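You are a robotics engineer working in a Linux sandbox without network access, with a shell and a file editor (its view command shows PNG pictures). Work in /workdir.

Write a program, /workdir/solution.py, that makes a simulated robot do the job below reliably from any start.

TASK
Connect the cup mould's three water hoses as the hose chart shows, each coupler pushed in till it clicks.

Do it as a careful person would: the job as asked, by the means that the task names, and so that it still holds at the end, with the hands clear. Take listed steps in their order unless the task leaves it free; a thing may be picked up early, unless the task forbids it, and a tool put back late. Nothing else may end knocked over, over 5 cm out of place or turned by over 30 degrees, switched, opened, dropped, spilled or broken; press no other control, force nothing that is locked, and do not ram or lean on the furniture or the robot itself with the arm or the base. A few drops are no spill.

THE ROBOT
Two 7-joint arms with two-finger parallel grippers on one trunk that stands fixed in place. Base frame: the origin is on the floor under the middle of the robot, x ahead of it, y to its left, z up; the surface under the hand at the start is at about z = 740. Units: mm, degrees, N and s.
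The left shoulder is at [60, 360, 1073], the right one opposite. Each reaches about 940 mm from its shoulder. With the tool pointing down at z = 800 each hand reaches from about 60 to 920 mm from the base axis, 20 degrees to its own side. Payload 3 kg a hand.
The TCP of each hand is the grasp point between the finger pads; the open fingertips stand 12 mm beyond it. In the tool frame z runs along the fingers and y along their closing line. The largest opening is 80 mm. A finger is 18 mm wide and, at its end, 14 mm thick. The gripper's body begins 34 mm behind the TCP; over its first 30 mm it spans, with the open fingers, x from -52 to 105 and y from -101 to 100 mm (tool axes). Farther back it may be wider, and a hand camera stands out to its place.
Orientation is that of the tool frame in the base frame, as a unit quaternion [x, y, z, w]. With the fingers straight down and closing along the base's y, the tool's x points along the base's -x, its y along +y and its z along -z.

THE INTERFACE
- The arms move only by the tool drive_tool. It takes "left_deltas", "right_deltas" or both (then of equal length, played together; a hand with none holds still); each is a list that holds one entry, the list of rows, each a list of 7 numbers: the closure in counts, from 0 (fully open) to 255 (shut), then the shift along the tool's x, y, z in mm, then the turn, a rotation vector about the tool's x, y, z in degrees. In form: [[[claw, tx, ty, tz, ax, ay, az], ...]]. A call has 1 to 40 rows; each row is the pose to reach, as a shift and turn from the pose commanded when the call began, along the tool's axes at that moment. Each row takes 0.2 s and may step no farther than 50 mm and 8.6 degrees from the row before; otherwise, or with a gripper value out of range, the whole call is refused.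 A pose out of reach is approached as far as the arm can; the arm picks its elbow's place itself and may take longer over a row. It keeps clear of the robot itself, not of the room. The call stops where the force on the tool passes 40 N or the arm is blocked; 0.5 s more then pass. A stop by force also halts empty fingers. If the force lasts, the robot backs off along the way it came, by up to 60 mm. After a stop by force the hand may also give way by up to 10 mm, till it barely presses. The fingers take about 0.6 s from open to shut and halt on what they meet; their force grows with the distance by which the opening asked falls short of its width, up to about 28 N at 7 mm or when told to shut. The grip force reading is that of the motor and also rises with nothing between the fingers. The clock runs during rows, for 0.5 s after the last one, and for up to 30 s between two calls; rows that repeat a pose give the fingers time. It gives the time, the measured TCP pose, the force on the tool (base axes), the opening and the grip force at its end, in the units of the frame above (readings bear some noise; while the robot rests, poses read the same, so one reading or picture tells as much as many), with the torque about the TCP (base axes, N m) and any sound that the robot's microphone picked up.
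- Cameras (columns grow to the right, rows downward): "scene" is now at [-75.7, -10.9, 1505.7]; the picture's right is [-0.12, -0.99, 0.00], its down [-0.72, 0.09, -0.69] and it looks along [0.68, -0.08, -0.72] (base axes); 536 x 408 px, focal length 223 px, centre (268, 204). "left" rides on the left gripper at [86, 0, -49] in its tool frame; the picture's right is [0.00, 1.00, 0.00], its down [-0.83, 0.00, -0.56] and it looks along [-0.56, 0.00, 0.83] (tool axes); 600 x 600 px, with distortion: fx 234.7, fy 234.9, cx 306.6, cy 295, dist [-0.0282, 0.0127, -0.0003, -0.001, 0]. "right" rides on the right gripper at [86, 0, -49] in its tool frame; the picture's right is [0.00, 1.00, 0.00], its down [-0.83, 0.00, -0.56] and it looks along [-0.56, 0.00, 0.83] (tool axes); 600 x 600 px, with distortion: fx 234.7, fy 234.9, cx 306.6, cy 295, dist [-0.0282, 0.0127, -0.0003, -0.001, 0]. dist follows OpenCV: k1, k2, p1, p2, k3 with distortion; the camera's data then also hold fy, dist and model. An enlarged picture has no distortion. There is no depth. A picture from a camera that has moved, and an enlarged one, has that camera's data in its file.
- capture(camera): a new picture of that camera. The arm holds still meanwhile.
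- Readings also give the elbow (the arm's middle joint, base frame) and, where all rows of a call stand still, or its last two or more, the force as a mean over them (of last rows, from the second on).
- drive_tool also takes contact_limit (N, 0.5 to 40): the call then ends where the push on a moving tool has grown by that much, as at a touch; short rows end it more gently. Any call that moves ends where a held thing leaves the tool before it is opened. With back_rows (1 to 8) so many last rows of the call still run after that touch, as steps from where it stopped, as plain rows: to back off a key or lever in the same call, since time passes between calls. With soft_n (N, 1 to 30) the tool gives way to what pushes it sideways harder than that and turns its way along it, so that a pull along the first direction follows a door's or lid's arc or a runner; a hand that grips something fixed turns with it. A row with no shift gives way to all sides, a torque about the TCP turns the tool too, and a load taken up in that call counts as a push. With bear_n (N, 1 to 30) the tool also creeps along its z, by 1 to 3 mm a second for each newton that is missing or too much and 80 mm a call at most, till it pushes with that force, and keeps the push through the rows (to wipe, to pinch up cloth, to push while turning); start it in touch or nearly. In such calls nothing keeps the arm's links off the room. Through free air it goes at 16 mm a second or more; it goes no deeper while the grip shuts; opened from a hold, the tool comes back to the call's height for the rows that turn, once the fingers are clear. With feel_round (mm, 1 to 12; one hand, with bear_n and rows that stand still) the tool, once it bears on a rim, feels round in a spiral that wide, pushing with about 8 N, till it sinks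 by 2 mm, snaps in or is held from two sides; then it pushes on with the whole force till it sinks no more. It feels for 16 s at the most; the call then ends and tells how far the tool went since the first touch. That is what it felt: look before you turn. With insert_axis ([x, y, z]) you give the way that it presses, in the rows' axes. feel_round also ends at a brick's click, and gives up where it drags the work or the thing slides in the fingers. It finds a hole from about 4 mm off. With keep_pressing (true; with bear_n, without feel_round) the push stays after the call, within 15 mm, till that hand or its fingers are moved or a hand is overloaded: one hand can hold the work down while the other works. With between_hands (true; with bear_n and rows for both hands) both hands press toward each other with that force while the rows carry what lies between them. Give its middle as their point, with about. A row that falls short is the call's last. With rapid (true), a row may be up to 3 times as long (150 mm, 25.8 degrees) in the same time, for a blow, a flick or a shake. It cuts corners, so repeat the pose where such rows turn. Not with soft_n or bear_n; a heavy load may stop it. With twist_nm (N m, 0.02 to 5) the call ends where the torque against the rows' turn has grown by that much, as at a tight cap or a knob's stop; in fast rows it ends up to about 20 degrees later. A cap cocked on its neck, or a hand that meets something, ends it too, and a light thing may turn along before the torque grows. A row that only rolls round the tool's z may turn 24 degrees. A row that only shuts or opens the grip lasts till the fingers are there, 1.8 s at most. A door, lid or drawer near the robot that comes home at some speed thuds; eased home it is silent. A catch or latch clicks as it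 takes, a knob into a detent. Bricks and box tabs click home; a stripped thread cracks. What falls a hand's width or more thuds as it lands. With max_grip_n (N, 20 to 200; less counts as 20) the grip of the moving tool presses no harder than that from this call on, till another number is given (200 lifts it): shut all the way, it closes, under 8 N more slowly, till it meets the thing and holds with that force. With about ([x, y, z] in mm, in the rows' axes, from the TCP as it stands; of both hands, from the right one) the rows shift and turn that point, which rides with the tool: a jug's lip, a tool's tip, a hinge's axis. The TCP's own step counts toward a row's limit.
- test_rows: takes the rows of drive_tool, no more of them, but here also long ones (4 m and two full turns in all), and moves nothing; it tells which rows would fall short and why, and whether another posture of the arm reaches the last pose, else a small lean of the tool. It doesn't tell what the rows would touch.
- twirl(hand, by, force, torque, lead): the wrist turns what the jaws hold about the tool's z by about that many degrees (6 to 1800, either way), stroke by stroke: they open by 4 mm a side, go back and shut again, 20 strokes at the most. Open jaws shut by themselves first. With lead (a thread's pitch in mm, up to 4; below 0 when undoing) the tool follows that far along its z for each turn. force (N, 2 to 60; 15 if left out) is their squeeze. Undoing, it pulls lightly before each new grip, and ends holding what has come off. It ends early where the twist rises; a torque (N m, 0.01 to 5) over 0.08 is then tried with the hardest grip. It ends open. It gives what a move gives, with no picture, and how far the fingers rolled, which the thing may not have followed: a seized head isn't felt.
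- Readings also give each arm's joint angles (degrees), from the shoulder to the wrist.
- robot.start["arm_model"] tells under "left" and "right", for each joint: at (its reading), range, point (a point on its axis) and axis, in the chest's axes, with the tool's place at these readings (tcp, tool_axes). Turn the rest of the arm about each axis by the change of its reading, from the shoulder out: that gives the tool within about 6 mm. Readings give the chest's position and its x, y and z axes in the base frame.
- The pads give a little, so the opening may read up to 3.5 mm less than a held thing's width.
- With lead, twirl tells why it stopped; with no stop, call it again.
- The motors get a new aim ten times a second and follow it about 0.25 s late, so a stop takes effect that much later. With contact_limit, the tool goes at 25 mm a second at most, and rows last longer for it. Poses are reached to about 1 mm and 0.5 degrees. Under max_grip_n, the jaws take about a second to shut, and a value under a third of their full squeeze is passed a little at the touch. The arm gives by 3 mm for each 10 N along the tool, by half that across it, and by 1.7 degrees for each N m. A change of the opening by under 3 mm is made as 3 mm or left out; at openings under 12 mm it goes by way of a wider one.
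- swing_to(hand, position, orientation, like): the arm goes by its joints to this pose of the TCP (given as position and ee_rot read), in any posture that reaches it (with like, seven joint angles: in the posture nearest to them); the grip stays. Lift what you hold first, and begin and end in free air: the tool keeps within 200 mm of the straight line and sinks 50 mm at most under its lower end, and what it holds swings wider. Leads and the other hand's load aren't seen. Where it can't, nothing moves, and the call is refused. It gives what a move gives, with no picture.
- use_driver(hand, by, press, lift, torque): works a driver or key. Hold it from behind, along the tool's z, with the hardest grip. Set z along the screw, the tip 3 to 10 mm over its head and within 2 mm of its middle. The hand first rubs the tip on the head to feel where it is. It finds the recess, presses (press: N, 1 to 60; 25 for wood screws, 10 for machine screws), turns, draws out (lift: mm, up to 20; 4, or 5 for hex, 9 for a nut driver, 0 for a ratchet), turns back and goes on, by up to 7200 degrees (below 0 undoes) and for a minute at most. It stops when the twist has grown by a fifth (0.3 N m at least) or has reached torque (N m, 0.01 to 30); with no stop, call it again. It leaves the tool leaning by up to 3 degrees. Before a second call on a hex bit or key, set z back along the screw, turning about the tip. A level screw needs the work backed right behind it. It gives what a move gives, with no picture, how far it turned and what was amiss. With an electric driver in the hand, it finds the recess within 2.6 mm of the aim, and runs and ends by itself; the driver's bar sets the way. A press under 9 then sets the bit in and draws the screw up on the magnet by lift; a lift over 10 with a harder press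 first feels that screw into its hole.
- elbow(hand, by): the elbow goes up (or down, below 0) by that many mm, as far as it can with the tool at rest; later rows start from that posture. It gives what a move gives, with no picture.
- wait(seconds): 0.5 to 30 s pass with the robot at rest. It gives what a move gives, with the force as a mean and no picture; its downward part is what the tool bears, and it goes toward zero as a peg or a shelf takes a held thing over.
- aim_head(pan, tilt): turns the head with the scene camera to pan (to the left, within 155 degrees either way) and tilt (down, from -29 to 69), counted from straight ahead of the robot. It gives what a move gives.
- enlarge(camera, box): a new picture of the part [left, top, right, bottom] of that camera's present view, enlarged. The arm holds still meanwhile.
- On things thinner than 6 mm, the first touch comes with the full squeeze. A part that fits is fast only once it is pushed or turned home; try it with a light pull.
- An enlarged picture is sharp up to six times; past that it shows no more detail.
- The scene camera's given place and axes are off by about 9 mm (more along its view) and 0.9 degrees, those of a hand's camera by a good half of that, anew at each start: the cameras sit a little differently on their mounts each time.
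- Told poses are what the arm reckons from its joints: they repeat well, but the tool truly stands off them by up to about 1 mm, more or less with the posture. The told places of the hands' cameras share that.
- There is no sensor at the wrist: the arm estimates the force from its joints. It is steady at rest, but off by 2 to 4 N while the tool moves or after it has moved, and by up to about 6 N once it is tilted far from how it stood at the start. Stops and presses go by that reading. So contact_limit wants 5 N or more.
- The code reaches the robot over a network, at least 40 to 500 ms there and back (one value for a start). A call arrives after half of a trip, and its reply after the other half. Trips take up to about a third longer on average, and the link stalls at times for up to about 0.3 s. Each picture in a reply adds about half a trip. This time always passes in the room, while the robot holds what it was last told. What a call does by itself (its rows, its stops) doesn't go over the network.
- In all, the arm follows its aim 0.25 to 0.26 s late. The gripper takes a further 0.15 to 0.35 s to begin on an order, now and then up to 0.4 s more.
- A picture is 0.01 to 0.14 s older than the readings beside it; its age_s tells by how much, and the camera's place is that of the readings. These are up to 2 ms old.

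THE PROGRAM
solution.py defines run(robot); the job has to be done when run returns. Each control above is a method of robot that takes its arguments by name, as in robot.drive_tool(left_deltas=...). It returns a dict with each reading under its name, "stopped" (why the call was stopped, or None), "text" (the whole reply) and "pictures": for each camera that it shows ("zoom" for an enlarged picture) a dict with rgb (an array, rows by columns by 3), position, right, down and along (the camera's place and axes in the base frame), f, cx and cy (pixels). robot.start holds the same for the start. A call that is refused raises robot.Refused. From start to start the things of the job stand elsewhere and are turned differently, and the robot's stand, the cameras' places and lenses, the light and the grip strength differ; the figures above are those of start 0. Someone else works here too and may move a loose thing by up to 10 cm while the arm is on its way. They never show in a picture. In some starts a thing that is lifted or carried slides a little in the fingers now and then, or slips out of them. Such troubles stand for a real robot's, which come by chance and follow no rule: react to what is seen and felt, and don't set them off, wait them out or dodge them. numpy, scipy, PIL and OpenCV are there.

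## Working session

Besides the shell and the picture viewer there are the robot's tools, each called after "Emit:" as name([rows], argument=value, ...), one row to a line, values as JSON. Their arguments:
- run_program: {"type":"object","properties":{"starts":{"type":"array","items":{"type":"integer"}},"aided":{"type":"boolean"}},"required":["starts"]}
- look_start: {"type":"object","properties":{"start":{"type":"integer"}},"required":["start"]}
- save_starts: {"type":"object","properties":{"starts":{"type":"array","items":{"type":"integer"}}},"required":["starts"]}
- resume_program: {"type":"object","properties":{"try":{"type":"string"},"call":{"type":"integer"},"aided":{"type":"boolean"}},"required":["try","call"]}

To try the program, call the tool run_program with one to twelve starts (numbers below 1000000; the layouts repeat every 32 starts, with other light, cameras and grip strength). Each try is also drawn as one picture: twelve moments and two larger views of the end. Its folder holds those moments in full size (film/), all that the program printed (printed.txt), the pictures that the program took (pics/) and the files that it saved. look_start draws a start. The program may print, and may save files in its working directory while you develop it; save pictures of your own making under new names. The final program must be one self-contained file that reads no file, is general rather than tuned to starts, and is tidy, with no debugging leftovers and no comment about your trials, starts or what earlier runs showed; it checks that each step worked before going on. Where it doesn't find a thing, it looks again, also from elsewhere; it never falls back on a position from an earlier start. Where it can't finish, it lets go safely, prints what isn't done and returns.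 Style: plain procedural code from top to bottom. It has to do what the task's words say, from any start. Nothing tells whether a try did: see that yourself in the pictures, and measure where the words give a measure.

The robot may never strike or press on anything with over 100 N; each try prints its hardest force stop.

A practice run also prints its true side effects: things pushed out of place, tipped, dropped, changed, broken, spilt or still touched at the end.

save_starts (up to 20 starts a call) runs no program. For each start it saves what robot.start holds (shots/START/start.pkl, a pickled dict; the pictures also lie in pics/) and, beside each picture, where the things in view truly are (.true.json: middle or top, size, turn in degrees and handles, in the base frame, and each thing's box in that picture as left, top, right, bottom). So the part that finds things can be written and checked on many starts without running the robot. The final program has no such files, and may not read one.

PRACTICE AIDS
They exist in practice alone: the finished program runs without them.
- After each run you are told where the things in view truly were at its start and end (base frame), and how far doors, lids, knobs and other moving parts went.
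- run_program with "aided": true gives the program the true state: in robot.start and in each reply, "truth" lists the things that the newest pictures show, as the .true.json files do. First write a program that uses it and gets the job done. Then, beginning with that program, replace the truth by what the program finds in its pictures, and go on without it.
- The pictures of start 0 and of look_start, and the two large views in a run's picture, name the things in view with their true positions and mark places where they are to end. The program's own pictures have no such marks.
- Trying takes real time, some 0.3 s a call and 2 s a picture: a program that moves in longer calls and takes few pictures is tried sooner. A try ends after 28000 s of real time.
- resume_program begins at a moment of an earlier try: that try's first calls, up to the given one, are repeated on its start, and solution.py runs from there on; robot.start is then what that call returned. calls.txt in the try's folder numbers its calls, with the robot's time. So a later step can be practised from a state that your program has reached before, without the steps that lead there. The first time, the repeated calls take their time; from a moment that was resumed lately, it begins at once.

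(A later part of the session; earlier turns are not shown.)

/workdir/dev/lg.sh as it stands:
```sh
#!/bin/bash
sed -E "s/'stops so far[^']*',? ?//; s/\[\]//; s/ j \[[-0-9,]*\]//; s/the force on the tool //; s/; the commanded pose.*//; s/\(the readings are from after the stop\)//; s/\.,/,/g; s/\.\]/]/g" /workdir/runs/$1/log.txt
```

```bash
cd /workdir/dev; cat p7_act.py main.py wrap.py
```

```text
# ---------------------------------------------------------------- handling the hoses

def hidden_bodies(job):
    return [place(job["middle"], lattice(*zip(low - 3, high + 3))) for low, high in obstacles(job)]


def take_over(robot, job, hand):
    """Give the table to one hand."""
    for other in HANDS:
        if other != hand:
            park(robot, job, other)
    job["hand"] = hand


def ends_of(job, view, colour, poses):
    """The loose ends of a hose whose couplers are seen at these poses, each with its port.
    For a hidden coupler stands the place to which the hose can be followed from its mate."""
    names = open_ports(job, colour)
    ends = [{"pose": pose, "hose": trace_hose(view, colour, pose), "seen": True} for pose in poses[:len(names)]]
    if len(ends) == len(names) - 1:
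        mates = poses + [shifted(job["row"][name], -SHOULDER_AT) for name in CHART[colour] if name not in names]
        hose = trace_hose(view, colour, mates[0])[::-1] + [0, 0, 0, 180, 0]
        ends.append({"pose": shifted(hose[0], -HOSE_AT), "hose": hose, "seen": False})
    # The left end of the hose's bow goes to the left port, so that the hose gets no twist.
    ends.sort(key=lambda end: end["hose"][0, 3] - end["hose"][-5:, 3].mean() - end["pose"][1] / 2)
    for end, name in zip(ends, names):
        course = end["hose"][:, 3].mean()
        end["pose"][3] += wrapped(course, 90 if name == CHART[colour][0] else -90) - course
        shown = {other: sample(view, other, end["hose"][:, :3]) for other in CHART}
        under = {other for other in CHART if np.max(shown[other] - shown[colour]) > 0.2}
        end.update(colour=colour, port=name, under=under, eye=view["at"])
    return ends


def survey(robot, job):
    """Note the loose ends and the hanging hoses as seen from above; from other sides too,
    till all couplers show."""
    hand, most = job["hand"], -1
    for back, left, up in ((190, 30, 250), (220, 220, 200), (250, -110, 200), (80, 120, 250)):
        swing(robot, job, hand, shifted(job["middle"], -back, left * HANDS[hand], up, 0, -15))
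        view = look(robot, job, hand)
        found = [(colour, pose) for colour, pose, _ in find_couplers(view, hidden_bodies(job))
                 if np.all(np.abs(relative(job["middle"], pose)[:2] + [80, 0]) < [300, 480])]
        ends = [end for colour in CHART
                for end in ends_of(job, view, colour, [pose for seen, pose in found if seen == colour])]
        if most < 0:
            job["hanging"] = np.vstack([np.zeros((0, 5))] + [
                trace_hose(view, colour, shifted(job["row"][name], -SHOULDER_AT), HANGING_HEIGHT)
                [:15 if open_ports(job, colour) else 50] for colour in CHART for name in job["plugged"] & set(CHART[colour])])
        if sum(end["seen"] for end in ends) > most:
            job["ends"], most = ends, sum(end["seen"] for end in ends)
        if most + len(job["plugged"]) == len(PORTS):
            return


def grab(robot, job, hand, grip, opening, width):
    """Come down on a thing of that width and shut the fingers. False if it isn't held."""
    if move(robot, job, hand, [shifted(grip, up=55), shifted(grip, up=24)], opening, 25):
        move(robot, job, hand, [shifted(grip, up=3), shifted(grip, up=1.5), grip], opening, 4, contact_limit=8)
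        if hand_pose(job, hand)[2] < grip[2] + 4 and -4 < set_fingers(robot, job, hand, 0) - width < 1.5:
            return True
    let_go(robot, job, hand, opening)
    return False


def let_go(robot, job, hand, opening):
    """Open the fingers a little and draw them out upward."""
    set_fingers(robot, job, hand, opening + 4)
    pose = hand_pose(job, hand)
    move(robot, job, hand, [shifted(pose, up=25), shifted(pose, up=80)], opening + 4, 20)


def drag(robot, job, end, hand, grip, goal):
    """Take a hose near its end and draw it to a goal. False if it didn't get there."""
    take_over(robot, job, hand)
    spot, views = shifted(grip, up=-HOSE_GRIP_HEIGHT), []
    for left in (-35, 35):
        move(robot, job, hand, [shifted(grip, 40, left, 135)], 80)
        views.append(look(robot, job, hand, spot[:3], 320))
    spot = centre_on_hose(views, end["colour"], spot, end["eye"])
    if spot is None:
        return False
    grip = shifted(spot, up=max(grip[2] - spot[2], 2))
    move(robot, job, hand, [shifted(grip, up=110)], HOSE_OPENING)
    if not grab(robot, job, hand, grip, HOSE_OPENING, 2 * HOSE_RADIUS):
        return False
    lift = 8 if clearance(end["pose"], hanging_loops(job)) < 0 else 24 if end["seen"] else 70
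    arrived = move(robot, job, hand, [shifted(grip, up=0.7 * lift), shifted(goal, up=lift)], 0, 12)
    pose = hand_pose(job, hand)
    move(robot, job, hand, [shifted(pose, up=goal[2] + 2 - pose[2])], 0, 4, contact_limit=8)
    let_go(robot, job, hand, SLEEVE_OPENING)
    return arrived


def pick_up(robot, job, hand, end):
    """Look closely at a coupler and take it by its sleeve. False if it isn't held."""
    colour, pose = end["colour"], end["pose"]
    if not move(robot, job, hand, [shifted(pose, 30, 0, 135, 0, LEAN)], 80):
        return False
    top = look(robot, job, hand, pose[:3], 280)
    near = [found for seen, found, _ in find_couplers(top, hidden_bodies(job))
            if seen == colour and np.linalg.norm(found[:3] - pose[:3]) < 25]
    if not near or not hand_fits(job, grip_of(near[0])):
        return False
    move(robot, job, hand, [shifted(grip_of(near[0]), up=up) for up in (110, 60)], SLEEVE_OPENING)
    pose, misfit = fit_coupler([top, look(robot, job, hand, near[0][:3], 200)], colour, near[0])
    if misfit > -0.6 or abs(pose[4]) > 20 or not hand_fits(job, grip_of(pose)):
        return False
    return grab(robot, job, hand, grip_of(pose), SLEEVE_OPENING, 2 * SLEEVE_RADIUS)


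def holding(job, hand):
    return abs(job["reading"][hand + "_opening"] - 2 * SLEEVE_RADIUS) < 4


def seat_now(robot, job, hand, expected, play):
    """How the coupler sits in the fingers; None if it is gone or too far askew to be plugged."""
    if not holding(job, hand):
        return None
    seat, clearness = fit_held(look(robot, job, hand, hand_pose(job, hand)[:3], 200), expected, play)
    return seat if clearness > 1.0 and -33 < seat[3] < -5 else None


def aim_at(port, seat, gap, left=0.0, up=0.0):
    """The hand's pose that holds the coupler level, its tip that far before a port."""
    pose = np.r_[0, 0, 0, port[3], np.clip(-seat[3], 10, 30)]
    pose[:3] = place(port, [-gap, left, up]) - place(held_pose(pose, seat), [TIP_AT, 0, 0])
    return pose


def carry(robot, job, hand, colour, port, seat):
    """Bring the held coupler before its port. A hose that trails goes round those that hang."""
    start, goal = hand_pose(job, hand), shifted(aim_at(port, seat, 30), -25, 0, 40)
    forward, left, _ = relative(goal, start)
    between = [name for name in job["plugged"] - set(CHART[colour])
               if min(left, 0) - 30 < relative(goal, job["row"][name])[1] < max(left, 0) + 30]
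    way = [shifted(goal, min(forward, -30), left, 0, start[3] - goal[3])]
    if between and not job["plugged"] & set(CHART[colour]):
        lane = min(forward, -125)
        way = [shifted(goal, lane, left, 0, start[3] - goal[3]), shifted(goal, lane, 0.15 * left)]
    return move(robot, job, hand, way + [goal], 0, 15)


def push_home(robot, job, hand):
    """Push a coupler that has entered its port till it clicks, rocking it if it binds."""
    for rock, force in ((0, 22), (1.2, 25), (2.2, 28)):
        start = hand_pose(job, hand)
        way = [shifted(start, 0.7 * k, rock * np.sin(1.2 * k), 0.05 * k + rock * np.cos(1.2 * k)) for k in range(1, 31)]
        move(robot, job, hand, way, 0, contact_limit=force)
        if heard(job, "snap") or heard(job, "click"):
            return True
    return False


def plug_in(robot, job, hand, colour, port):
    """Take the coupler just gripped to its port and push it home. False if it didn't click."""
    move(robot, job, hand, [shifted(hand_pose(job, hand), up=60)], 0, 12)
    seat = seat_now(robot, job, hand, SEAT, 6)
    if seat is None or not carry(robot, job, hand, colour, port, seat):
        return False
    for left, up in ((0, 1.3), (0, -0.8), (0, 3.2), (-1.8, 1), (1.8, 1)):
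        move(robot, job, hand, [aim_at(port, seat, 30)], 0, 6)
        seat = seat_now(robot, job, hand, seat, 6)
        if seat is None:
            return False
        for gap, step in ((6, 5), (-14, 1.2)):
            move(robot, job, hand, [aim_at(port, seat, ahead, left, up) for ahead in (gap + 14, gap)], 0, step,
                 contact_limit=9)
        depth = relative(port, held_pose(hand_pose(job, hand), seat))[0] + TIP_AT
        if depth > 3 and holding(job, hand) and push_home(robot, job, hand):
            return True
    return False


def put_down(robot, job, hand, end):
    """Lay the held coupler down where it can be gripped afresh and taken to its port."""
    pose = hand_pose(job, hand)
    goals = (grip_of(goal) for goal in free_places(job, dict(end, pose=pose), "plug", hanging_loops(job)))
    grip = next((goal for goal in goals if in_reach(hand, goal) and hand_fits(job, goal)), grip_of(end["pose"]))
    clear = shifted(pose, -25) if relative(job["middle"], pose)[0] > -50 else pose
    high = [np.r_[each[:2], TABLE_Z + 95, each[3], LEAN] for each in (clear, grip)]
    if move(robot, job, hand, [clear, *high, shifted(grip, up=30)], 0, 12):
        move(robot, job, hand, [shifted(grip, up=2)], 0, 4, contact_limit=8)


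def connect(robot, job, hand, end):
    """Pick an end up and plug it in or, if this hand can't reach its port, lay it ready for
    the other. False if that failed."""
    name = end["port"]
    reaches = hand in hands_for(job, end["pose"], name)
    take_over(robot, job, hand)
    if not pick_up(robot, job, hand, end):
        return False
    if reaches and plug_in(robot, job, hand, end["colour"], job["ports"][hand][name]):
        job["plugged"].add(name)
        job["drags"].clear()
    elif holding(job, hand):
        job["put down"].append(name)
        put_down(robot, job, hand, end)
    let_go(robot, job, hand, SLEEVE_OPENING)
    return name in job["plugged"] or not reaches


def check_plugged(robot, job):
    """Look at each coupler that was plugged in. One that has crept out is pushed home again,
    and one that is gone is struck off."""
    job["popped"] = False
    for name in sorted(job["plugged"], key=lambda name: -HANDS[job["hand"]] * job["row"][name][1]):
        hand = "left" if job["row"][name][1] > 0 else "right"
        colour = next(colour for colour in COLOURS if name in CHART[colour])
        port = job["ports"][hand][name]
        take_over(robot, job, hand)
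        now = hand_pose(job, hand)
        move(robot, job, hand, [shifted(now, up=max(port[2] + 110 - now[2], 0)), shifted(port, 25, 0, 110, 0, LEAN)], 80)
        gap = gap_at(look(robot, job, hand, place(port, [-20, 0, 0]), 220), colour, port)
        if gap is not None and gap < 2.5:
            continue
        job["plugged"].remove(name)
        if gap is not None:
            grip = grip_of(shifted(port, -SHOULDER_AT - gap))
            move(robot, job, hand, [shifted(grip, up=100)], SLEEVE_OPENING)
            if grab(robot, job, hand, grip, SLEEVE_OPENING, 2 * SLEEVE_RADIUS):
                if push_home(robot, job, hand):
                    job["plugged"].add(name)
                let_go(robot, job, hand, SLEEVE_OPENING)


def take_step(robot, job):
    """Plug the next end in, or first make room for it. False if the step failed; its place
    is then noted, so that something else is tried."""
    survey(robot, job)
    for end, aim, areas in options(job):
        hands = hands_for(job, end["pose"], end["port"]) or hands_for(job, end["pose"])
        if aim == "plug" and hands and can_lift(job, end):
            job["misses"].append(end["pose"])
            return connect(robot, job, hands[job["put down"].count(end["port"]) // 2 % len(hands)], end)
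        plan = plan_drag(job, end, aim, areas)
        if plan:
            job["misses"].append(plan[1])
            job["drags"].append(end["port"])
            return drag(robot, job, end, *plan)
    job["drags"] += [end["port"] for end in job["ends"]]
    job["misses"].clear()
    return False


def run(robot):
    job = {"reading": robot.start, "mounts": dict.fromkeys(HANDS, np.zeros(6)), "ports": {}, "eyes": {},
           "plugged": set(), "popped": False, "drags": [], "misses": [], "put down": []}
    for hand in HANDS:
        park(robot, job, hand)
    rough = locate_row(robot, job)
    for hand in HANDS:
        take_over(robot, job, hand)
        if not (rough and measure_ports(robot, job, hand, rough)):
            park(robot, job, hand)
            print("Not done: the ports weren't found, so no hose is connected.")
            return
    job["row"] = {name: np.mean([job["ports"][hand][name] for hand in HANDS], 0) for name in PORTS}
    job["middle"] = np.mean([job["row"]["RETURN"], job["row"]["4"]], 0)

    failures = 0
    for _ in range(40):
        if take_step(robot, job):
            failures = 0
            job["misses"].clear()
        else:
            failures += 1
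        if job["popped"] or len(job["plugged"]) == len(PORTS):
            check_plugged(robot, job)
        if len(job["plugged"]) == len(PORTS) or failures > 8:
            break

    for hand in HANDS:
        park(robot, job, hand)
    missing = [f"{colour} at {name}" for colour in CHART for name in open_ports(job, colour)]
    print("Not connected: " + ", ".join(missing) if missing else "All three hoses are connected.")


# ==== development wrapper (not part of the final program) ====
import pickle as _pk, time as _time, builtins as _bi
np.set_printoptions(precision=1, suppress=True, linewidth=220)
_LOG = open('log.txt', 'w'); _D = {'n': 0, 'v': 0, 'truth': None, 'depth': 0}
def _log(*a):
    _bi.print('  ' * _D['depth'] + ' '.join(str(x) for x in a), file=_LOG, flush=True)
def print(*a):
    _log('PRINT', *a); _bi.print(*a)
def _s(x):
    if isinstance(x, dict) and 'hose' in x: return f"{x['colour']}{_s(x['pose'][[0,1,3]].round().astype(int))}/{len(x['hose'])}{'' if x['seen'] else '?'}{''.join('_'+c[2] for c in x['under'])}>{x['port'][0]}"
    if isinstance(x, dict): return 'view%s' % x.get('id', '') if 'centre' in x else ('' if 'reading' in x else '{' + ','.join(f'{k}:{_s(v)}' for k, v in x.items()) + '}')
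    if isinstance(x, (list, tuple)): return '(' + ' '.join(_s(y) for y in x) + ')'
    if isinstance(x, np.ndarray): return np.array2string(x, separator=',').replace(' ', '') if x.size < 10 else f'arr{x.shape}'
    if isinstance(x, (float, np.floating)): return f'{x:.2f}'
    if isinstance(x, _Proxy): return ''
    return str(x)
class _Proxy:
    def __init__(s, r): s.r = r; s.start = r.start; s.Refused = r.Refused
    def __getattr__(s, name):
        def call(**kw):
            r = getattr(s.r, name)(**kw); _D['n'] += 1
            if r.get('truth') and name == 'enlarge': _D['truth'] = [t for t in r['truth'] if 'coupler' in t['name'] or t['name'].endswith(' hose')]
            if name == 'drive_tool':
                h = 'left' if 'left_deltas' in kw else 'right'; rows = kw[h + '_deltas'][0]
                extra = [l[:200] for l in r['text'].split('\n') if not l.startswith(('t:', 'stops so', 'left_', 'right_', 'chest', 'head')) and 'joints allow' not in l]
                _log(f"#{_D['n']} t={r['t']} {h[0]} n={len(rows)} c={rows[-1][0]}", _s(hand_pose({'reading': r}, h)), 'F', _s(np.array(r[h + '_force'])), 'op', r[h + '_opening'], 'j', _s(np.round(r[h + '_joint angles']).astype(int)), {k: v for k, v in kw.items() if 'deltas' not in k and k != 'insert_axis'} or '', extra or '')
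            elif name == 'swing_to':
                h = kw['hand']; _log(f"#{_D['n']} t={r['t']} swing {h[0]}", _s(hand_pose({'reading': r}, h)), 'j', _s(np.round(r[h + '_joint angles']).astype(int)), r['stopped'] or '')
            elif name == 'test_rows':
                if 'short' in r['text']: _log(f"#{_D['n']} test", r['text'][:150])
            return r
        return call
def _truth(colour, pose):
    if not _D['truth']: return ''
    T = [t for t in _D['truth'] if t['name'].endswith((colour or '') + ' coupler')]
    if not T: return ''
    c = place(pose, [-1.5, 0, 0]); t = min(T, key=lambda t: np.linalg.norm(t['centre'] - c))
    return f"err {_s(c - t['centre'])} tilt {t['tilt']}"
def _trace(name):
    f = globals()[name]
    def g(*a, **k):
        if name in _OUTER: _log('>', name, *[_s(x) for x in a]); _D['depth'] += 1
        try: out = f(*a, **k)
        finally:
            if name in _OUTER: _D['depth'] -= 1
        if name == 'look':
            out['id'] = _D['n']; pic = dict(out['picture']); pic['rgb'] = cv2.imencode('.png', pic['rgb'])[1]
            _pk.dump(dict(pic=pic, mount=a[1]['mounts'][a[2]], hand=out['hand'], opening=out['opening'], which=a[2], truth=_D['truth'], ports=a[1]['ports'].get(a[2]), plugged=set(a[1].get('plugged', ()))), open(f"v{_D['n']:03d}.pkl", 'wb'))
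        else:
            _log('<' if name in _OUTER else '=', name, *([] if name in _OUTER else [_s(x)[:40] for x in a]), '->', _s(out)[:420], _truth(a[1], out[0]) if name == 'fit_coupler' else _truth(None, held_pose(a[0]['hand'], out[0])) if name == 'fit_held' else '')
        return out
    globals()[name] = g
_OUTER = [n for n in ('measure_ports', 'survey', 'put_back', 'pick_up', 'plug_in', 'drag', 'push_home', 'take_step', 'check_plugged', 'connect') if n in globals()]
for _n in _OUTER + [n for n in ('look', 'calibrate', 'fit_coupler', 'fit_held', 'choose', 'plan_drag', 'gap_at', 'centre_on_hose', 'read_chart') if n in globals()]: _trace(_n)
_run = run
def run(robot):
    p = _Proxy(robot); _run(p)
    _log('END calls', _D['n'])
```

```bash
cd /workdir/dev; cat p3_ports.py p4_coup.py p5_move.py
```

```text
# ---------------------------------------------------------------- seeing the ports

def hexagon_scores(view, pose, left, right, height):
    """Match a port's hexagon on the face round a pose, every half millimetre: +1 for brass
    on steel, -1 for steel on brass. Gives the scores and their places."""
    rim = 17
    across, up = np.meshgrid(np.arange(left + rim, -right - rim - 0.1, -0.5),
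                             np.arange(-height - rim, height + rim + 0.1, 0.5))
    points = place(pose, np.stack([0 * up, across, up], -1))
    grain = np.indices(up.shape).sum(0) % 2 * 0.05  # keeps plain patches from matching
    face = np.float32(sample(view, "brass", points) + grain)
    across, up = np.abs(np.meshgrid(*[np.arange(-rim, rim + 0.1, 0.5)] * 2))
    size = np.maximum(across, across / 2 + up * 0.866)
    pattern = np.clip((11 - size) / 1.5 + 0.5, 0, 1).astype(np.float32)
    counted = ((np.hypot(across, up) > 7) & (size < 14.5)).astype(np.float32)
    scores = cv2.matchTemplate(face, pattern, cv2.TM_CCOEFF_NORMED, mask=counted)
    return scores, points[2 * rim:-2 * rim, 2 * rim:-2 * rim]


def find_row(view):
    """Rough poses of all six ports, or None: four brass rings in a line, and to their left
    the manifold's pair, of which FLOW is under the blue label."""
    spots = back_project(view, blobs(view["brass"] > 0.4, 12, 2000), UP * (TABLE_Z + PORT_HEIGHT))
    for first, last in itertools.permutations(spots, 2):
        across = first - last
        if abs(np.linalg.norm(across) - 3 * MOULD_PITCH) > 12 or across[1] < 2 * MOULD_PITCH:
            continue
        mould = np.linspace(first, last, 4)
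        if cdist(mould, spots).min(1).max() > 5:
            continue
        yaw = np.degrees(np.arctan2(-across[0], across[1]))
        scores, points = hexagon_scores(view, np.r_[first, yaw, 0], 400, -80, 20)
        scores, step = cv2.dilate(-scores, np.ones((5, 7))), int(2 * MANIFOLD_PITCH)
        pairs = (scores[:, :-step] + scores[:, step:]) / 2
        if pairs.max() < 0.7:
            continue
        row, column = np.unravel_index(pairs.argmax(), pairs.shape)
        poses = [np.r_[point, yaw, 0] for point in (points[row, column], points[row, column + step], *mould)]
        label = lattice([0], range(-24, 25, 4), range(24, 43, 3))
        poses[:2] = sorted(poses[:2], key=lambda pose: sample(view, "blue", place(pose, label)).mean())
        return dict(zip(PORTS, poses))
    return None


def find_port(view, name, pose, reach):
    """The middle of a port on the face within reach of a pose, or None."""
    scores, points = hexagon_scores(view, pose, reach, reach, reach)
    scores = scores if name.isdigit() else -scores
    if scores.max() < 0.82:
        return None
    peak = points[np.unravel_index(scores.argmax(), scores.shape)]
    weight = np.maximum(scores - scores.max() + 0.06, 0) * (np.linalg.norm(points - peak, axis=2) < 3)
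    return np.tensordot(weight, points, 2) / weight.sum()


def find_pads(views):
    """The open finger pads, each as the first picture, its place and its pixel. They are
    the dark patches that stay put while the hand moves."""
    light = np.percentile([view["picture"]["rgb"].max(2) for view in views], 65, axis=0)
    dark, ground = np.percentile(light[350:460, 140:470], [4, 50])
    mask = cv2.morphologyEx(np.uint8(light < 0.62 * dark + 0.38 * ground), cv2.MORPH_OPEN, np.ones((5, 5)))
    pairs = []
    for side in (-1, 1):
        pad = place(views[0]["hand"], [0, side * (views[0]["opening"] / 2 + 5.2), -2.3])
        pairs += [(views[0]["picture"], pad, pixel) for pixel in blobs(mask, 1200, 4000)
                  if np.linalg.norm(pixel - project(views[0], pad)) < 50]
    return pairs


def fit_row(sights, pads, mount, row):
    """The camera's mount and the ports' poses that best explain where ports and pads were
    seen, and how far they miss."""
    gaps = np.array([np.linalg.norm(row[name][:2] - row["1"][:2]) for name in PORTS[:2]])

    def ports(x):
        lefts = np.r_[gaps + x[11], -MOULD_PITCH * np.arange(4)]
        return dict(zip(PORTS, x[6:9] + np.outer(lefts, frame(x[9], 0, x[10])[:, 1])))

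    def miss(x, picture, point, pixel):
        eye = camera(picture, x[:6])
        return (project(eye, point) - pixel) * ((point - eye["at"]) @ eye["axes"][2]) / eye["f"]

    def errors(x):
        points = ports(x)
        misses = [miss(x, picture, points[name], pixel) for picture, name, pixel in sights]
        misses += [2 * miss(x, *pad) for pad in pads]
        return np.r_[np.ravel(misses), x[:3] / 15, x[3:6], (x[8] - TABLE_Z - PORT_HEIGHT) / 5, x[10]]

    fit = least_squares(errors, np.r_[mount, row["1"][:4], 0, 0], loss="soft_l1", f_scale=0.5)
    row = {name: np.r_[point, fit.x[9], 0] for name, point in ports(fit.x).items()}
    return fit.x[:6], row, np.percentile(np.abs(fit.fun), 80)


def calibrate(views, row):
    """A hand camera's mount and the ports' poses as that arm reckons them, or None."""
    mount, pads = np.zeros(6), find_pads(views)
    row = find_row(views[0]) or row
    for reach in (24, 14, 6):
        sights = []
        for view, name in itertools.product(views, PORTS):
            view = dict(view, **camera(view["picture"], mount))
            point = find_port(view, name, row[name], reach)
            if point is not None:
                sights.append((view["picture"], name, project(view, point)))
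        mount, row, misfit = fit_row(sights, pads, mount, row)
    on_mould = sum(name.isdigit() for _, name, _ in sights)
    return (mount, row) if on_mould > 9 and len(sights) - on_mould > 1 and misfit < 1 else None


# ---------------------------------------------------------------- seeing the couplers

COUPLER_PARTS = ((1, rings(12, (HOSE_AT - 10, HOSE_RADIUS), (HOSE_AT, HOSE_RADIUS))),
                 (1, rings(24, (HOSE_AT, 6), (CONE_AT, SLEEVE_RADIUS), (0, SLEEVE_RADIUS))),
                 (2, rings(6, (0, 10.3), (SHOULDER_AT, 10.3))),
                 (2, rings(12, (SHOULDER_AT, 4.3), (TIP_AT - 2.6, 4.3), (TIP_AT, 2.6))))


def find_couplers(view, hidden):
    """Rough poses of the loose couplers, as pairs of colour and pose. Brass that is seen
    within one of the hidden bodies doesn't count."""
    brass = np.uint8(view["brass"] > 0.5)
    for body in hidden:
        cv2.fillConvexPoly(brass, outline(view, body), 0, shift=4)
    spots = back_project(view, np.argwhere(brass)[:, ::-1], UP * (TABLE_Z + 12))
    spots = np.unique((spots / 2).round(), axis=0) * 2
    spots = spots[np.linalg.norm(spots - view["at"], axis=1) < 700]
    yaws = np.arange(-180, 180, 8)
    turns = np.array([frame(yaw).T for yaw in yaws])

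    def share(name, forward, left):
        return sample(view, name, spots[:, None, None] + lattice(forward, left, [0]) @ turns).mean(-1)

    head = (2 * share("brass", [-3, 3], [-7, 0, 7]) + share("brass", [9, 13], [0])) / 3
    head -= (share("brass", [13], [-9, 9]) + share("brass", [23], [0])) / 6
    scores = np.array([np.minimum(head + 0.2, sleeve + 0.2) + head + sleeve + share(colour, [-40, -46], [0]) / 3
                       - share(colour, [-14, -26], [-14, 14]) / 3
                       for colour in COLOURS for sleeve in [share(colour, [-12, -20, -28], [-6, 0, 6])]])
    found = []
    while scores.size and scores.max() > 2.4:
        colour, spot, turn = np.unravel_index(scores.argmax(), scores.shape)
        pose = np.r_[spots[spot], yaws[turn], 0]
        found.append((COLOURS[colour], np.r_[shifted(pose, -SHOULDER_AT / 2), 0], scores.max()))
        scores[:, cdist(spots, place(pose, [[0, 0, 0], [9, 0, 0]])).min(1) < 14] = 0
    return found


def trace_hose(view, colour, coupler, height=6.0):
    """Poses along a coupler's hose, 6 mm apart, each heading for the coupler. Where another
    hose covers it, the trace follows that one till its own colour shows again."""
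    view = dict(view, cover=sum(view[other] for other in (*CHART, "brass") if other != colour))
    start = back_project(view, project(view, place(coupler, [HOSE_AT, 0, 0])), UP * (TABLE_Z + height))
    poses, seen = [np.r_[start, coupler[3], 0]], 1
    bends = lattice(range(-30, 31, 3), range(-20, 21, 4))
    while len(poses) < min(seen + 16, 80):
        yaws = np.radians(poses[-1][3] + bends[:, :1] + bends[:, 1:] * np.arange(6))
        ahead = np.stack([np.cos(yaws), np.sin(yaws), 0 * yaws], -1)
        lines = poses[-1][:3] - 6 * ahead.cumsum(1)
        band = np.array([lines + left * np.cross(UP, ahead) for left in (-2, 0, 2, -7.5, 7.5)])
        shown = sample(view, colour, band)
        ridge = shown[:3].mean(0) - 0.9 * shown[3:].max(0)
        scores = (ridge + 0.3 * sample(view, "cover", lines)) @ [0.25, 0.2, 0.15, 0.15, 0.15, 0.1]
        best = np.argmax(scores - np.sum((bends / 70) ** 2, 1))
        if scores[best] < 0.15:
            break
        poses.append(np.r_[lines[best, 0], np.degrees(yaws[best, 0]), 0])
        if ridge[best, :2].min() > 0.3:
            seen = len(poses)
    return np.array(poses[:seen])


def centre_on_hose(views, colour, guess, eye):
    """The pose on a hose's middle line near a guess, or None. The guess was seen from eye,
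    and the hose may stand off the table anywhere along that line of sight."""
    sight = (eye - guess[:3]) / (eye - guess[:3])[2]
    shifts, turns = lattice(range(-9, 10), range(-4, 80, 2)), lattice(range(-30, 31, 5), range(-36, 37, 9))
    middles = guess[:3] + shifts @ [frame(guess[3])[:, 1], sight]
    band = lattice([-2, 0, 2, -6.5, 6.5], range(-14, 15, 7), [0])[:, [1, 0, 2]].reshape(5, -1, 3)
    shown = [[sample(view, colour, middles[:, None, None] + band @ frame(guess[3] + yaw, pitch).T).mean(-1)
              for yaw, pitch in turns] for view in views]
    ridge = (np.mean(shown, 0) @ [0.35, 0.3, 0.35, -0.3, -0.3]).T
    middle, turn = np.unravel_index(np.argmax(ridge - shifts[:, 1:] / 800), ridge.shape)
    return np.r_[middles[middle], guess[3] + turns[turn, 0], 0] if ridge[middle, turn] > 0.5 else None


def gap_at(view, colour, port):
    """How far the coupler in a port stands out from home; None if none is in it."""
    gaps = np.arange(-3, 14, 0.5)

    def share(name, forward):
        patch = lattice(forward, [-5, -2, 2, 5], [SLEEVE_RADIUS - 1])
        return sample(view, name, [place(port, patch - [SHOULDER_AT + gap, 0, 0]) for gap in gaps]).mean(1)

    sleeve, head = share(colour, range(-20, 0)), share("brass", range(1, 8))
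    best = np.argmax(head - share("brass", range(-7, 0)))
    return gaps[best] if min(sleeve[best], head[best]) > 0.45 else None


def coupler_misfit(views, colour, guess):
    """A function that tells how badly a coupler's pose explains the pictures: -1 where all
    of its outline is filled with the right colours, +1 where none is."""
    costs = []
    for view in views:
        area = 800 * (view["f"] / np.linalg.norm(guess[:3] - view["at"])) ** 2 * len(views)
        costs.append([np.float32((1 - 2 * view[name]) / area) for name in (colour, "brass")])

    def misfit(pose):
        axes, total = frame(*pose[3:6]), 0.0
        for view, cost in zip(views, costs):
            from_behind = (pose[:3] - view["at"]) @ axes[:, 0] > 0
            labels = np.zeros(cost[0].shape, np.uint8)
            for label, points in COUPLER_PARTS[::-1 if from_behind else 1]:
                cv2.fillConvexPoly(labels, outline(view, pose[:3] + points @ axes.T), label, shift=4)
            x, y, width, height = cv2.boundingRect(labels)
            box = np.s_[y:y + height, x:x + width]
            total += sum(cost[k][box][labels[box] == k + 1].sum() for k in (0, 1))
        return total

    return misfit


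def refine(cost, start, steps):
    """The values near start at which a cost is least, and that cost."""
    for scale in (1, 0.5, 0.25):
        simplex = np.vstack([start, start + np.diag(steps) * scale])
        best = minimize(cost, start, method="Nelder-Mead", options={"initial_simplex": simplex, "maxfev": 250})
        start = best.x
    return start, best.fun


def fit_coupler(views, colour, guess):
    """The pose of a lying coupler and its misfit. Two views also give its height."""
    misfit = coupler_misfit(views, colour, guess)
    ray = views[0]["at"] - guess[:3]
    ray = np.r_[ray / ray[2], 0, 0, 0]
    heights = TABLE_Z + SLEEVE_RADIUS + np.arange(0, 40, 3)
    start = min((guess + ray * (height - guess[2]) for height in heights), key=misfit)
    return refine(lambda pose: misfit(pose) + (pose[4] / 150) ** 2, start, [2, 2, 3, 6, 5, 15])


def fit_held(view, expected, play):
    """How the coupler sits in the fingers, and how clearly that shows. The seat is its grip
    point's offset forward, left and up from the TCP and its pitch against the hand. From
    behind, the sleeve mirrors the room, so this goes by its round edges, not its colour."""
    light = cv2.GaussianBlur(np.log(view["picture"]["rgb"] + np.float32(12)), (0, 0), 1.6)
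    down, right = np.gradient(light, axis=(0, 1))
    weight = ((right ** 2 + down ** 2).sum(2) + 0.008 ** 2) ** -0.8
    edges = dict(view, upright=(right ** 2 - down ** 2).sum(2) * weight, slanted=2 * (right * down).sum(2) * weight)
    top, low, around = np.r_[36:145:6], np.r_[205:245:5, 300:340:5], np.r_[-30:211:12]
    rims = ((0, SLEEVE_RADIUS, top), (CONE_AT, SLEEVE_RADIUS, top), (CONE_AT, SLEEVE_RADIUS, low), (HOSE_AT, 6, around))
    along, radius, turn = np.vstack([lattice([at - GRIP_AT], [r], turns) for at, r, turns in rims]).T
    turn = np.radians(turn) + [[0], [0.01]]
    arcs = np.stack([0 * turn + along, radius * np.cos(turn), radius * np.sin(turn)], -1)
    splits = np.cumsum([len(turns) for _, _, turns in rims[:-1]])

    def scores(seats):
        turns = Rotation.from_euler("Y", -seats[:, 3:], degrees=True).as_matrix()
        points, beside = place(view["hand"], seats[:, None, :3] + arcs[:, None] @ turns.transpose(0, 2, 1))
        pixels = project(view, points)
        run = project(view, beside) - pixels
        slope = 2 * np.arctan2(run[..., 1], run[..., 0])
        match = -np.cos(slope) * sample(edges, "upright", points) - np.sin(slope) * sample(edges, "slanted", points)
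        front, rear, under, ring = [part.mean(1) for part in np.split(match, splits, 1)]
        apart = ramp(np.subtract(*np.split(pixels[..., 1], splits, 1)[:2]).mean(1), 4, 12)  # else one edge counts twice
        doubt = np.sum(((seats - expected) / [4 * play, 10, 100, 200]) ** 2, 1)
        return front + apart * (rear + np.minimum(front, rear)) + 0.7 * (under + ring) - doubt

    seats = expected + lattice(np.r_[-play:play + 1:3], np.r_[-1.5:1.6:0.5], np.r_[-8:8:0.4], np.r_[-18:36.1:1.5])
    seat = seats[np.hstack([scores(part) for part in np.array_split(seats, 30)]).argmax()]
    for size in (1, 0.5, 0.25):
        seats = seat + lattice(*[np.r_[-3:4]] * 4) * [0.8, 0.12, 0.2, 0.5] * size
        values = scores(seats)
        seat = seats[values.argmax()]
    return seat, values.max()


def held_pose(hand, seat):
    """The pose of a coupler that sits so in a hand at that pose."""
    grip = np.r_[place(hand, seat[:3]), hand[3], hand[4] + seat[3]]
    return np.r_[place(grip, [-GRIP_AT, 0, 0]), grip[3:]]


# ---------------------------------------------------------------- moving and looking

def hand_pose(job, hand):
    reading = job["reading"]
    axes = Rotation.from_quat(reading[hand + "_ee_rot"]).as_matrix() * [-1, 1, -1]
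    yaw, pitch, _ = Rotation.from_matrix(axes).as_euler("ZYX", degrees=True)
    return for_wrist(hand, np.r_[reading[hand + "_position"], yaw, -pitch])


def bearing(hand, pose):
    """The direction in which a pose lies from this hand's shoulder."""
    x, y, _ = pose[:3] - SHOULDERS[hand]
    return np.degrees(np.arctan2(y, x))


def wrist_turn(hand, pose):
    """How far the wrist is turned from the middle of its range at a pose."""
    return wrapped(pose[3] - bearing(hand, pose) + 45 * HANDS[hand])


def for_wrist(hand, pose):
    """The same pose, its yaw counted within the turn that this hand's wrist can make."""
    return np.r_[pose[:3], wrapped(pose[3], bearing(hand, pose) - 35 * HANDS[hand]), pose[4]]


def in_reach(hand, pose):
    return 330 < np.linalg.norm(place(pose, [0, 0, 207]) - SHOULDERS[hand]) < 760


def rows_to(job, hand, poses, opening):
    """One row of drive_tool for each pose."""
    tool = Rotation.from_quat(job["reading"][hand + "_ee_rot"]).as_matrix()
    rows = []
    for pose in poses:
        shift = (pose[:3] - job["reading"][hand + "_position"]) @ tool
        turn = Rotation.from_matrix(tool.T @ (frame(*pose[3:5]) * [-1, 1, -1])).as_rotvec(degrees=True)
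        rows.append([round(255 * (1 - opening / 80)), *np.r_[shift, turn].tolist()])
    return {hand + "_deltas": [rows]}


def heard(job, sound):
    return any(line.startswith("heard") and sound in line for line in job["reading"]["text"].splitlines())


def move(robot, job, hand, poses, opening, step=40.0, **options):
    """Take a hand through poses, by step mm a row at most. False if it was stopped."""
    way = [hand_pose(job, hand)]
    for pose in poses:
        start, leg = way[-1], for_wrist(hand, pose) - way[-1]
        count = int(max(np.linalg.norm(leg[:3]) / step, np.linalg.norm(leg[3:]) / 7)) + 1
        way += [start + leg * (k + 1) / count for k in range(count)]
    for first in range(1, len(way), 30):
        try:
            job["reading"] = robot.drive_tool(**rows_to(job, hand, way[first:first + 30], opening), **options)
        except robot.Refused:
            return False
        job["popped"] |= heard(job, "pop")
        if job["reading"]["stopped"] or "out of reach" in job["reading"]["text"]:
            return False
    return True


def swing(robot, job, hand, pose):
    """Take an empty hand up and over to a high pose, and its arm into an easy posture."""
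    now, side = hand_pose(job, hand), HANDS[hand]
    move(robot, job, hand, [shifted(now, up=max(TABLE_Z + 190 - now[2], 0))], 80)
    turn = -side * bearing(hand, pose)
    posture = [turn, 20, 0, 110, 0, 60, turn + side * for_wrist(hand, pose)[3]]
    orientation = Rotation.from_matrix(frame(*pose[3:5]) * [-1, 1, -1]).as_quat()
    try:
        job["reading"] = robot.swing_to(hand=hand, position=pose[:3].tolist(),
                                        orientation=orientation.tolist(), like=np.round(posture).tolist())
    except robot.Refused:
        move(robot, job, hand, [pose], 80)


def set_fingers(robot, job, hand, opening):
    """Open or shut the fingers in place; gives the opening that they reach."""
    row = [round(255 * (1 - opening / 80)), 0, 0, 0, 0, 0, 0]
    job["reading"] = robot.drive_tool(**{hand + "_deltas": [[row, row]]}, max_grip_n=40)
    return job["reading"][hand + "_opening"]


def look(robot, job, hand, point=None, size=600):
    """A view from a hand's camera: all of it, or size pixels round a point, enlarged."""
    pose, corner = hand_pose(job, hand), np.zeros(2)
    if point is not None:
        eye = job["eyes"][hand]
        pixel = project(eye, place(eye["hand"], (point - pose[:3]) @ frame(*pose[3:])))
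        corner = np.clip(pixel - size / 2, 0, 600 - size)
    box = [int(edge) for edge in np.r_[corner, corner + size]]
    picture = robot.enlarge(camera=hand, box=box)["pictures"]["zoom"]
    return dict(view_of(picture, job["mounts"][hand]), hand=pose, opening=job["reading"][hand + "_opening"])


def park(robot, job, hand):
    """Take an empty hand up and out to its own side."""
    rest = np.array([620, 480 * HANDS[hand], TABLE_Z + 230, 0, -10])
    if np.linalg.norm(hand_pose(job, hand) - rest) > 20:
        swing(robot, job, hand, rest)


def locate_row(robot, job):
    """Rough poses of the ports from the head's camera, else from a hand's; None if unseen."""
    pan, tilt = job["reading"]["head pan, tilt"]
    for turn, nod in ((0, 0), (0, -10), (18, -5), (-18, -5), (0, 10), (36, -5), (-36, -5)):
        if turn or nod:
            job["reading"] = robot.aim_head(pan=pan + turn, tilt=min(tilt + nod, 69))
        picture = robot.enlarge(camera="scene", box=[168, 110, 368, 262])["pictures"]["zoom"]
        rough = find_row(view_of(picture, np.zeros(6)))
        if rough:
            return rough
    for hand, side in HANDS.items():
        for y in (300, 100, -100):
            move(robot, job, hand, [np.array([520, side * y, TABLE_Z + 260, 0, 10])], 80)
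            rough = rough or find_row(look(robot, job, hand))
        park(robot, job, hand)
        if rough:
            return rough
    return None


def measure_ports(robot, job, hand, rough):
    """Look at the ports from several sides, to learn their poses and the camera's mount."""
    side, views = HANDS[hand], []
    middle = np.mean(list(rough.values()), 0)
    stations = ((220, 40, 200, 0, 5), (160, 130, 120, -30, 20), (120, 10, 85, 0, 35),
                (170, -60, 120, 25, 20), (230, 20, 90, 0, 30))
    for extra in (0, 30):
        for back, left, up, yaw, pitch in stations:
            move(robot, job, hand, [shifted(middle, -back - extra, side * left, up + extra, side * yaw, pitch)], 80)
            views.append(look(robot, job, hand))
        solved = calibrate(views, rough)
        if solved:
            job["mounts"][hand], job["ports"][hand] = solved
            job["eyes"][hand] = dict(camera(views[0]["picture"], solved[0]), hand=views[0]["hand"])
            return True
    return False
```

```bash
cd /workdir/dev; V=1 python3 sm.py 016 | awk '/016_start20/,/016_start21/' | cut -c1-260 | head -70; python3 sv.py 016_start20:45,65,95,155
```

```text
(no output)
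```

View /workdir/v/a.png

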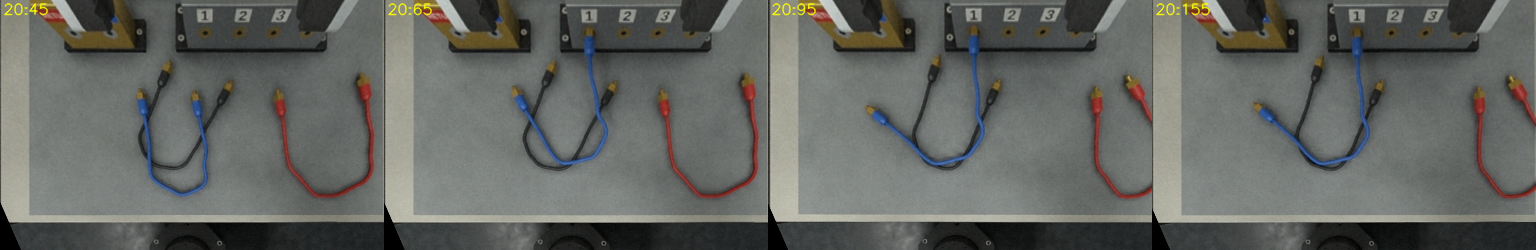

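```bash
cd /workdir/dev; cat sm.py | head -60; grep -E "^ *(<|>) (survey|drag|connect|take_step)|plan_drag|centre_on" ../runs/016_start20/log.txt | cut -c1-250 | head -70
```

```text
import sys,re,subprocess,glob,os
V=os.environ.get('V')
runs=[]
for a in sys.argv[1:]: runs+=sorted((os.path.basename(r) for r in glob.glob('/workdir/runs/'+(a if 'start' in a else a+'_*'))),key=lambda r:int(r[9:]))
for run in runs:
    o='== '+run[9:]; n='#0'
    for l in subprocess.run(['/workdir/dev/lg.sh',run],capture_output=True,text=True).stdout.splitlines():
        l=l.strip()
        if l.startswith('> take_step') or l.startswith('> check_pl'): o+=('\n' if V else ' | ')+('CHECK' if 'check' in l else ''); sv=[]
        elif l.startswith('#'):
            n=l.split()[0]
            if 'passed its' in l: o+=' STOP'+n+'@'+re.search(r'limit at (\d+)',l)[1]
            elif 'stopped' in l and 'changed by' not in l: o+=' LEFT'+n
            if 'out of reach' in l: o+=' REACH'+n
            if 'heard' in l:
                s=re.search(r'heard: ([^\x27]*)',l)[1]; o+=' '+s+n if V or s!='snap' else ' ok'
        elif l.startswith('< survey'): o+='%d'%(int(n[1:])+1)
        elif l.startswith('> connect'): a=l.split(); o+=' '+a[2][0]+':'+(a[3] if V else a[3][-1]); nh=0
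        elif l.startswith('= plan_drag'):
            a=l.split(); o+=' '+a[3]+':'+(a[2]+re.sub(r'\.\d|,75\d[.\d]*|,0(?=\])','',l.split('->')[1]) if V else a[2][-1]+('?' if '?' in a[2] else '')+('=None' if 'None' in l else ''))
        elif l.startswith('= fit_held'):
            t=re.sub(r'\) err.*tilt ','/',l.split('-> (')[1]).replace(' ',''); s=eval(t.split(']')[0]+']'); c=float(re.match(r'-?[\d.]+',t.split(']')[1])[0]); nh+=1
            if V=='2' or c<1.15 or not -26<s[3]<-8: o+=' '+t
            elif nh>2: o+=' again'
        elif l.startswith('= fit_coupler'):
            c=float(re.search(r'\] (-?[\d.]+)\)',l)[1])
            if c>-0.68: o+=f' fit{c}'
        elif l.startswith('= gap_at'):
            g=l.split('->')[1].strip()
            if V or g=='None' or abs(float(g))>1.5: o+=' '+g
        elif l.startswith('= centre_on') and 'None' in l: o+=' nohose'
        elif l.startswith('= calibrate') and '-> None' in l: o+=' nocal'
        elif l.startswith('<') and 'False' in l and l.split()[1] not in ('take_step','connect'): o+=' !'+l.split()[1]
        elif l.startswith('PRINT'): o+=' DONE' if 'All three' in l else ' '+l
        elif l.startswith('END'): o+=' '+l.split()[-1]
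    print(o)
> take_step  
  > survey  
  < survey -> None 
  = plan_drag  blue[658,-64,20]/65>1 plug () -> (right [618.1,-79.9,753.5,21.5,0.] [573.4,-99.7,753.5,21.5,0.]) 
  > drag   blue[658,-64,20]/65>1 right [618.1,-79.9,753.5,21.5,0.] [573.4,-99.7,753.5,21.5,0.]
    = centre_on_hose (view32 view34) blue [618.1,-79.9,746.,21.5,0.] [467.6,-125.3,1107.3] -> [616.,-79.4,750.,21.5,0.] 
  < drag -> True 
< take_step -> True 
> take_step  
  > survey  
  < survey -> None 
  > connect   right blue[624,-101,12]/64>1
  < connect -> True 
< take_step -> True 
> take_step  
  > survey  
  < survey -> None 
  = plan_drag  red[624,-265,12]/75>R clear (arr(134, 3) arr(6, 3) arr(6, 3)) -> (right [580.9,-275.4,753.5,6.,0.] [584.7,-364.1,753.5,6.,0.]) 
  > drag   red[624,-265,12]/75>R right [580.9,-275.4,753.5,6.,0.] [584.7,-364.1,753.5,6.,0.]
    = centre_on_hose (view67 view69) red [580.9,-275.4,746.,6.,0.] [467.,-125.3,1107.] -> [581.7,-273.1,742.,11.,0.] 
  < drag -> True 
< take_step -> True 
> take_step  
  > survey  
  < survey -> None 
  = plan_drag  blue[637,21,28]/69>F clear (arr(134, 3) arr(6, 3)) -> (right [557.5,-23.5,753.5,30.2,0.] [534.9,21.5,753.5,30.2,0.]) 
  > drag   blue[637,21,28]/69>F right [557.5,-23.5,753.5,30.2,0.] [534.9,21.5,753.5,30.2,0.]
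    = centre_on_hose (view82 view84) blue [557.5,-23.5,746.,30.2,0.] [467.3,-125.5,1107.4] -> [557.5,-22.1,744.,30.2,0.] 
  < drag -> True 
< take_step -> True 
> take_step  
  > survey  
  < survey -> None 
  = plan_drag  black[645,-161,-28]/69_u>4 plug () -> (right [519.,-101.8,753.5,-29.5,0.] [487.6,-159.4,753.5,-29.5,0.]) 
  > drag   black[645,-161,-28]/69_u>4 right [519.,-101.8,753.5,-29.5,0.] [487.6,-159.4,753.5,-29.5,0.]
    = centre_on_hose (view97 view99) black [519.,-101.8,746.,-29.5,0.] [466.8,-126.,1107.] -> [520.3,-98.,754.,-59.5,0.] 
  < drag -> False 
< take_step -> False 
> take_step  
  > survey  
  < survey -> None 
  = plan_drag  black[645,-161,-28]/69_u>4 plug () -> (right [583.7,-132.7,753.5,-25.8,0.] [552.3,-190.4,753.5,-25.8,0.]) 
  > drag   black[645,-161,-28]/69_u>4 right [583.7,-132.7,753.5,-25.8,0.] [552.3,-190.4,753.5,-25.8,0.]
    = centre_on_hose (view109 view111) black [583.7,-132.7,746.,-25.8,0.] [466.7,-125.4,1106.7] -> [583.9,-130.8,748.,-30.8,0.] 
  < drag -> False 
< take_step -> False 
> take_step  
  > survey  
  < survey -> None 
  = plan_drag  black[645,-161,-28]/63_u>4 plug () -> (right [534.6,-111.5,753.5,-31.8,0.] [503.2,-169.2,753.5,-31.8,0.]) 
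  > drag   black[645,-161,-28]/63_u>4 right [534.6,-111.5,753.5,-31.8,0.] [503.2,-169.2,753.5,-31.8,0.]
    = centre_on_hose (view121 view123) black [534.6,-111.5,746.,-31.8,0.] [466.7,-124.8,1107.6] -> [535.8,-110.5,742.,-26.8,0.] 
  < drag -> False 
< take_step -> False 
> take_step  
  > survey  
  < survey -> None 
  = plan_drag  black[645,-161,-28]/63_u>4 plug () -> (right [499.9,-30.5,753.5,61.2,0.] [468.6,-88.2,753.5,61.2,0.]) 
  > drag   black[645,-161,-28]/63_u>4 right [499.9,-30.5,753.5,61.2,0.] [468.6,-88.2,753.5,61.2,0.]
    = centre_on_hose (view133 view135) black [499.9,-30.5,746.,61.2,0.] [466.3,-125.,1107.2] -> [499.9,-30.5,746.,61.2,0.] 
  < drag -> False 
< take_step -> False 
> take_step  
  > survey  
  < survey -> None 
  = plan_drag  black[645,-161,-28]/63_u>4 plug () -> (right [494.2,-47.4,753.5,79.2,0.] [462.8,-105.1,753.5,79.2,0.]) 
  > drag   black[645,-161,-28]/63_u>4 right [494.2,-47.4,753.5,79.2,0.] [462.8,-105.1,753.5,79.2,0.]
    = centre_on_hose (view145 view147) black [494.2,-47.4,746.,79.2,0.] [466.4,-125.9,1107.7] -> [493.2,-47.3,746.,84.2,0.] 
  < drag -> False 
< take_step -> False 
```

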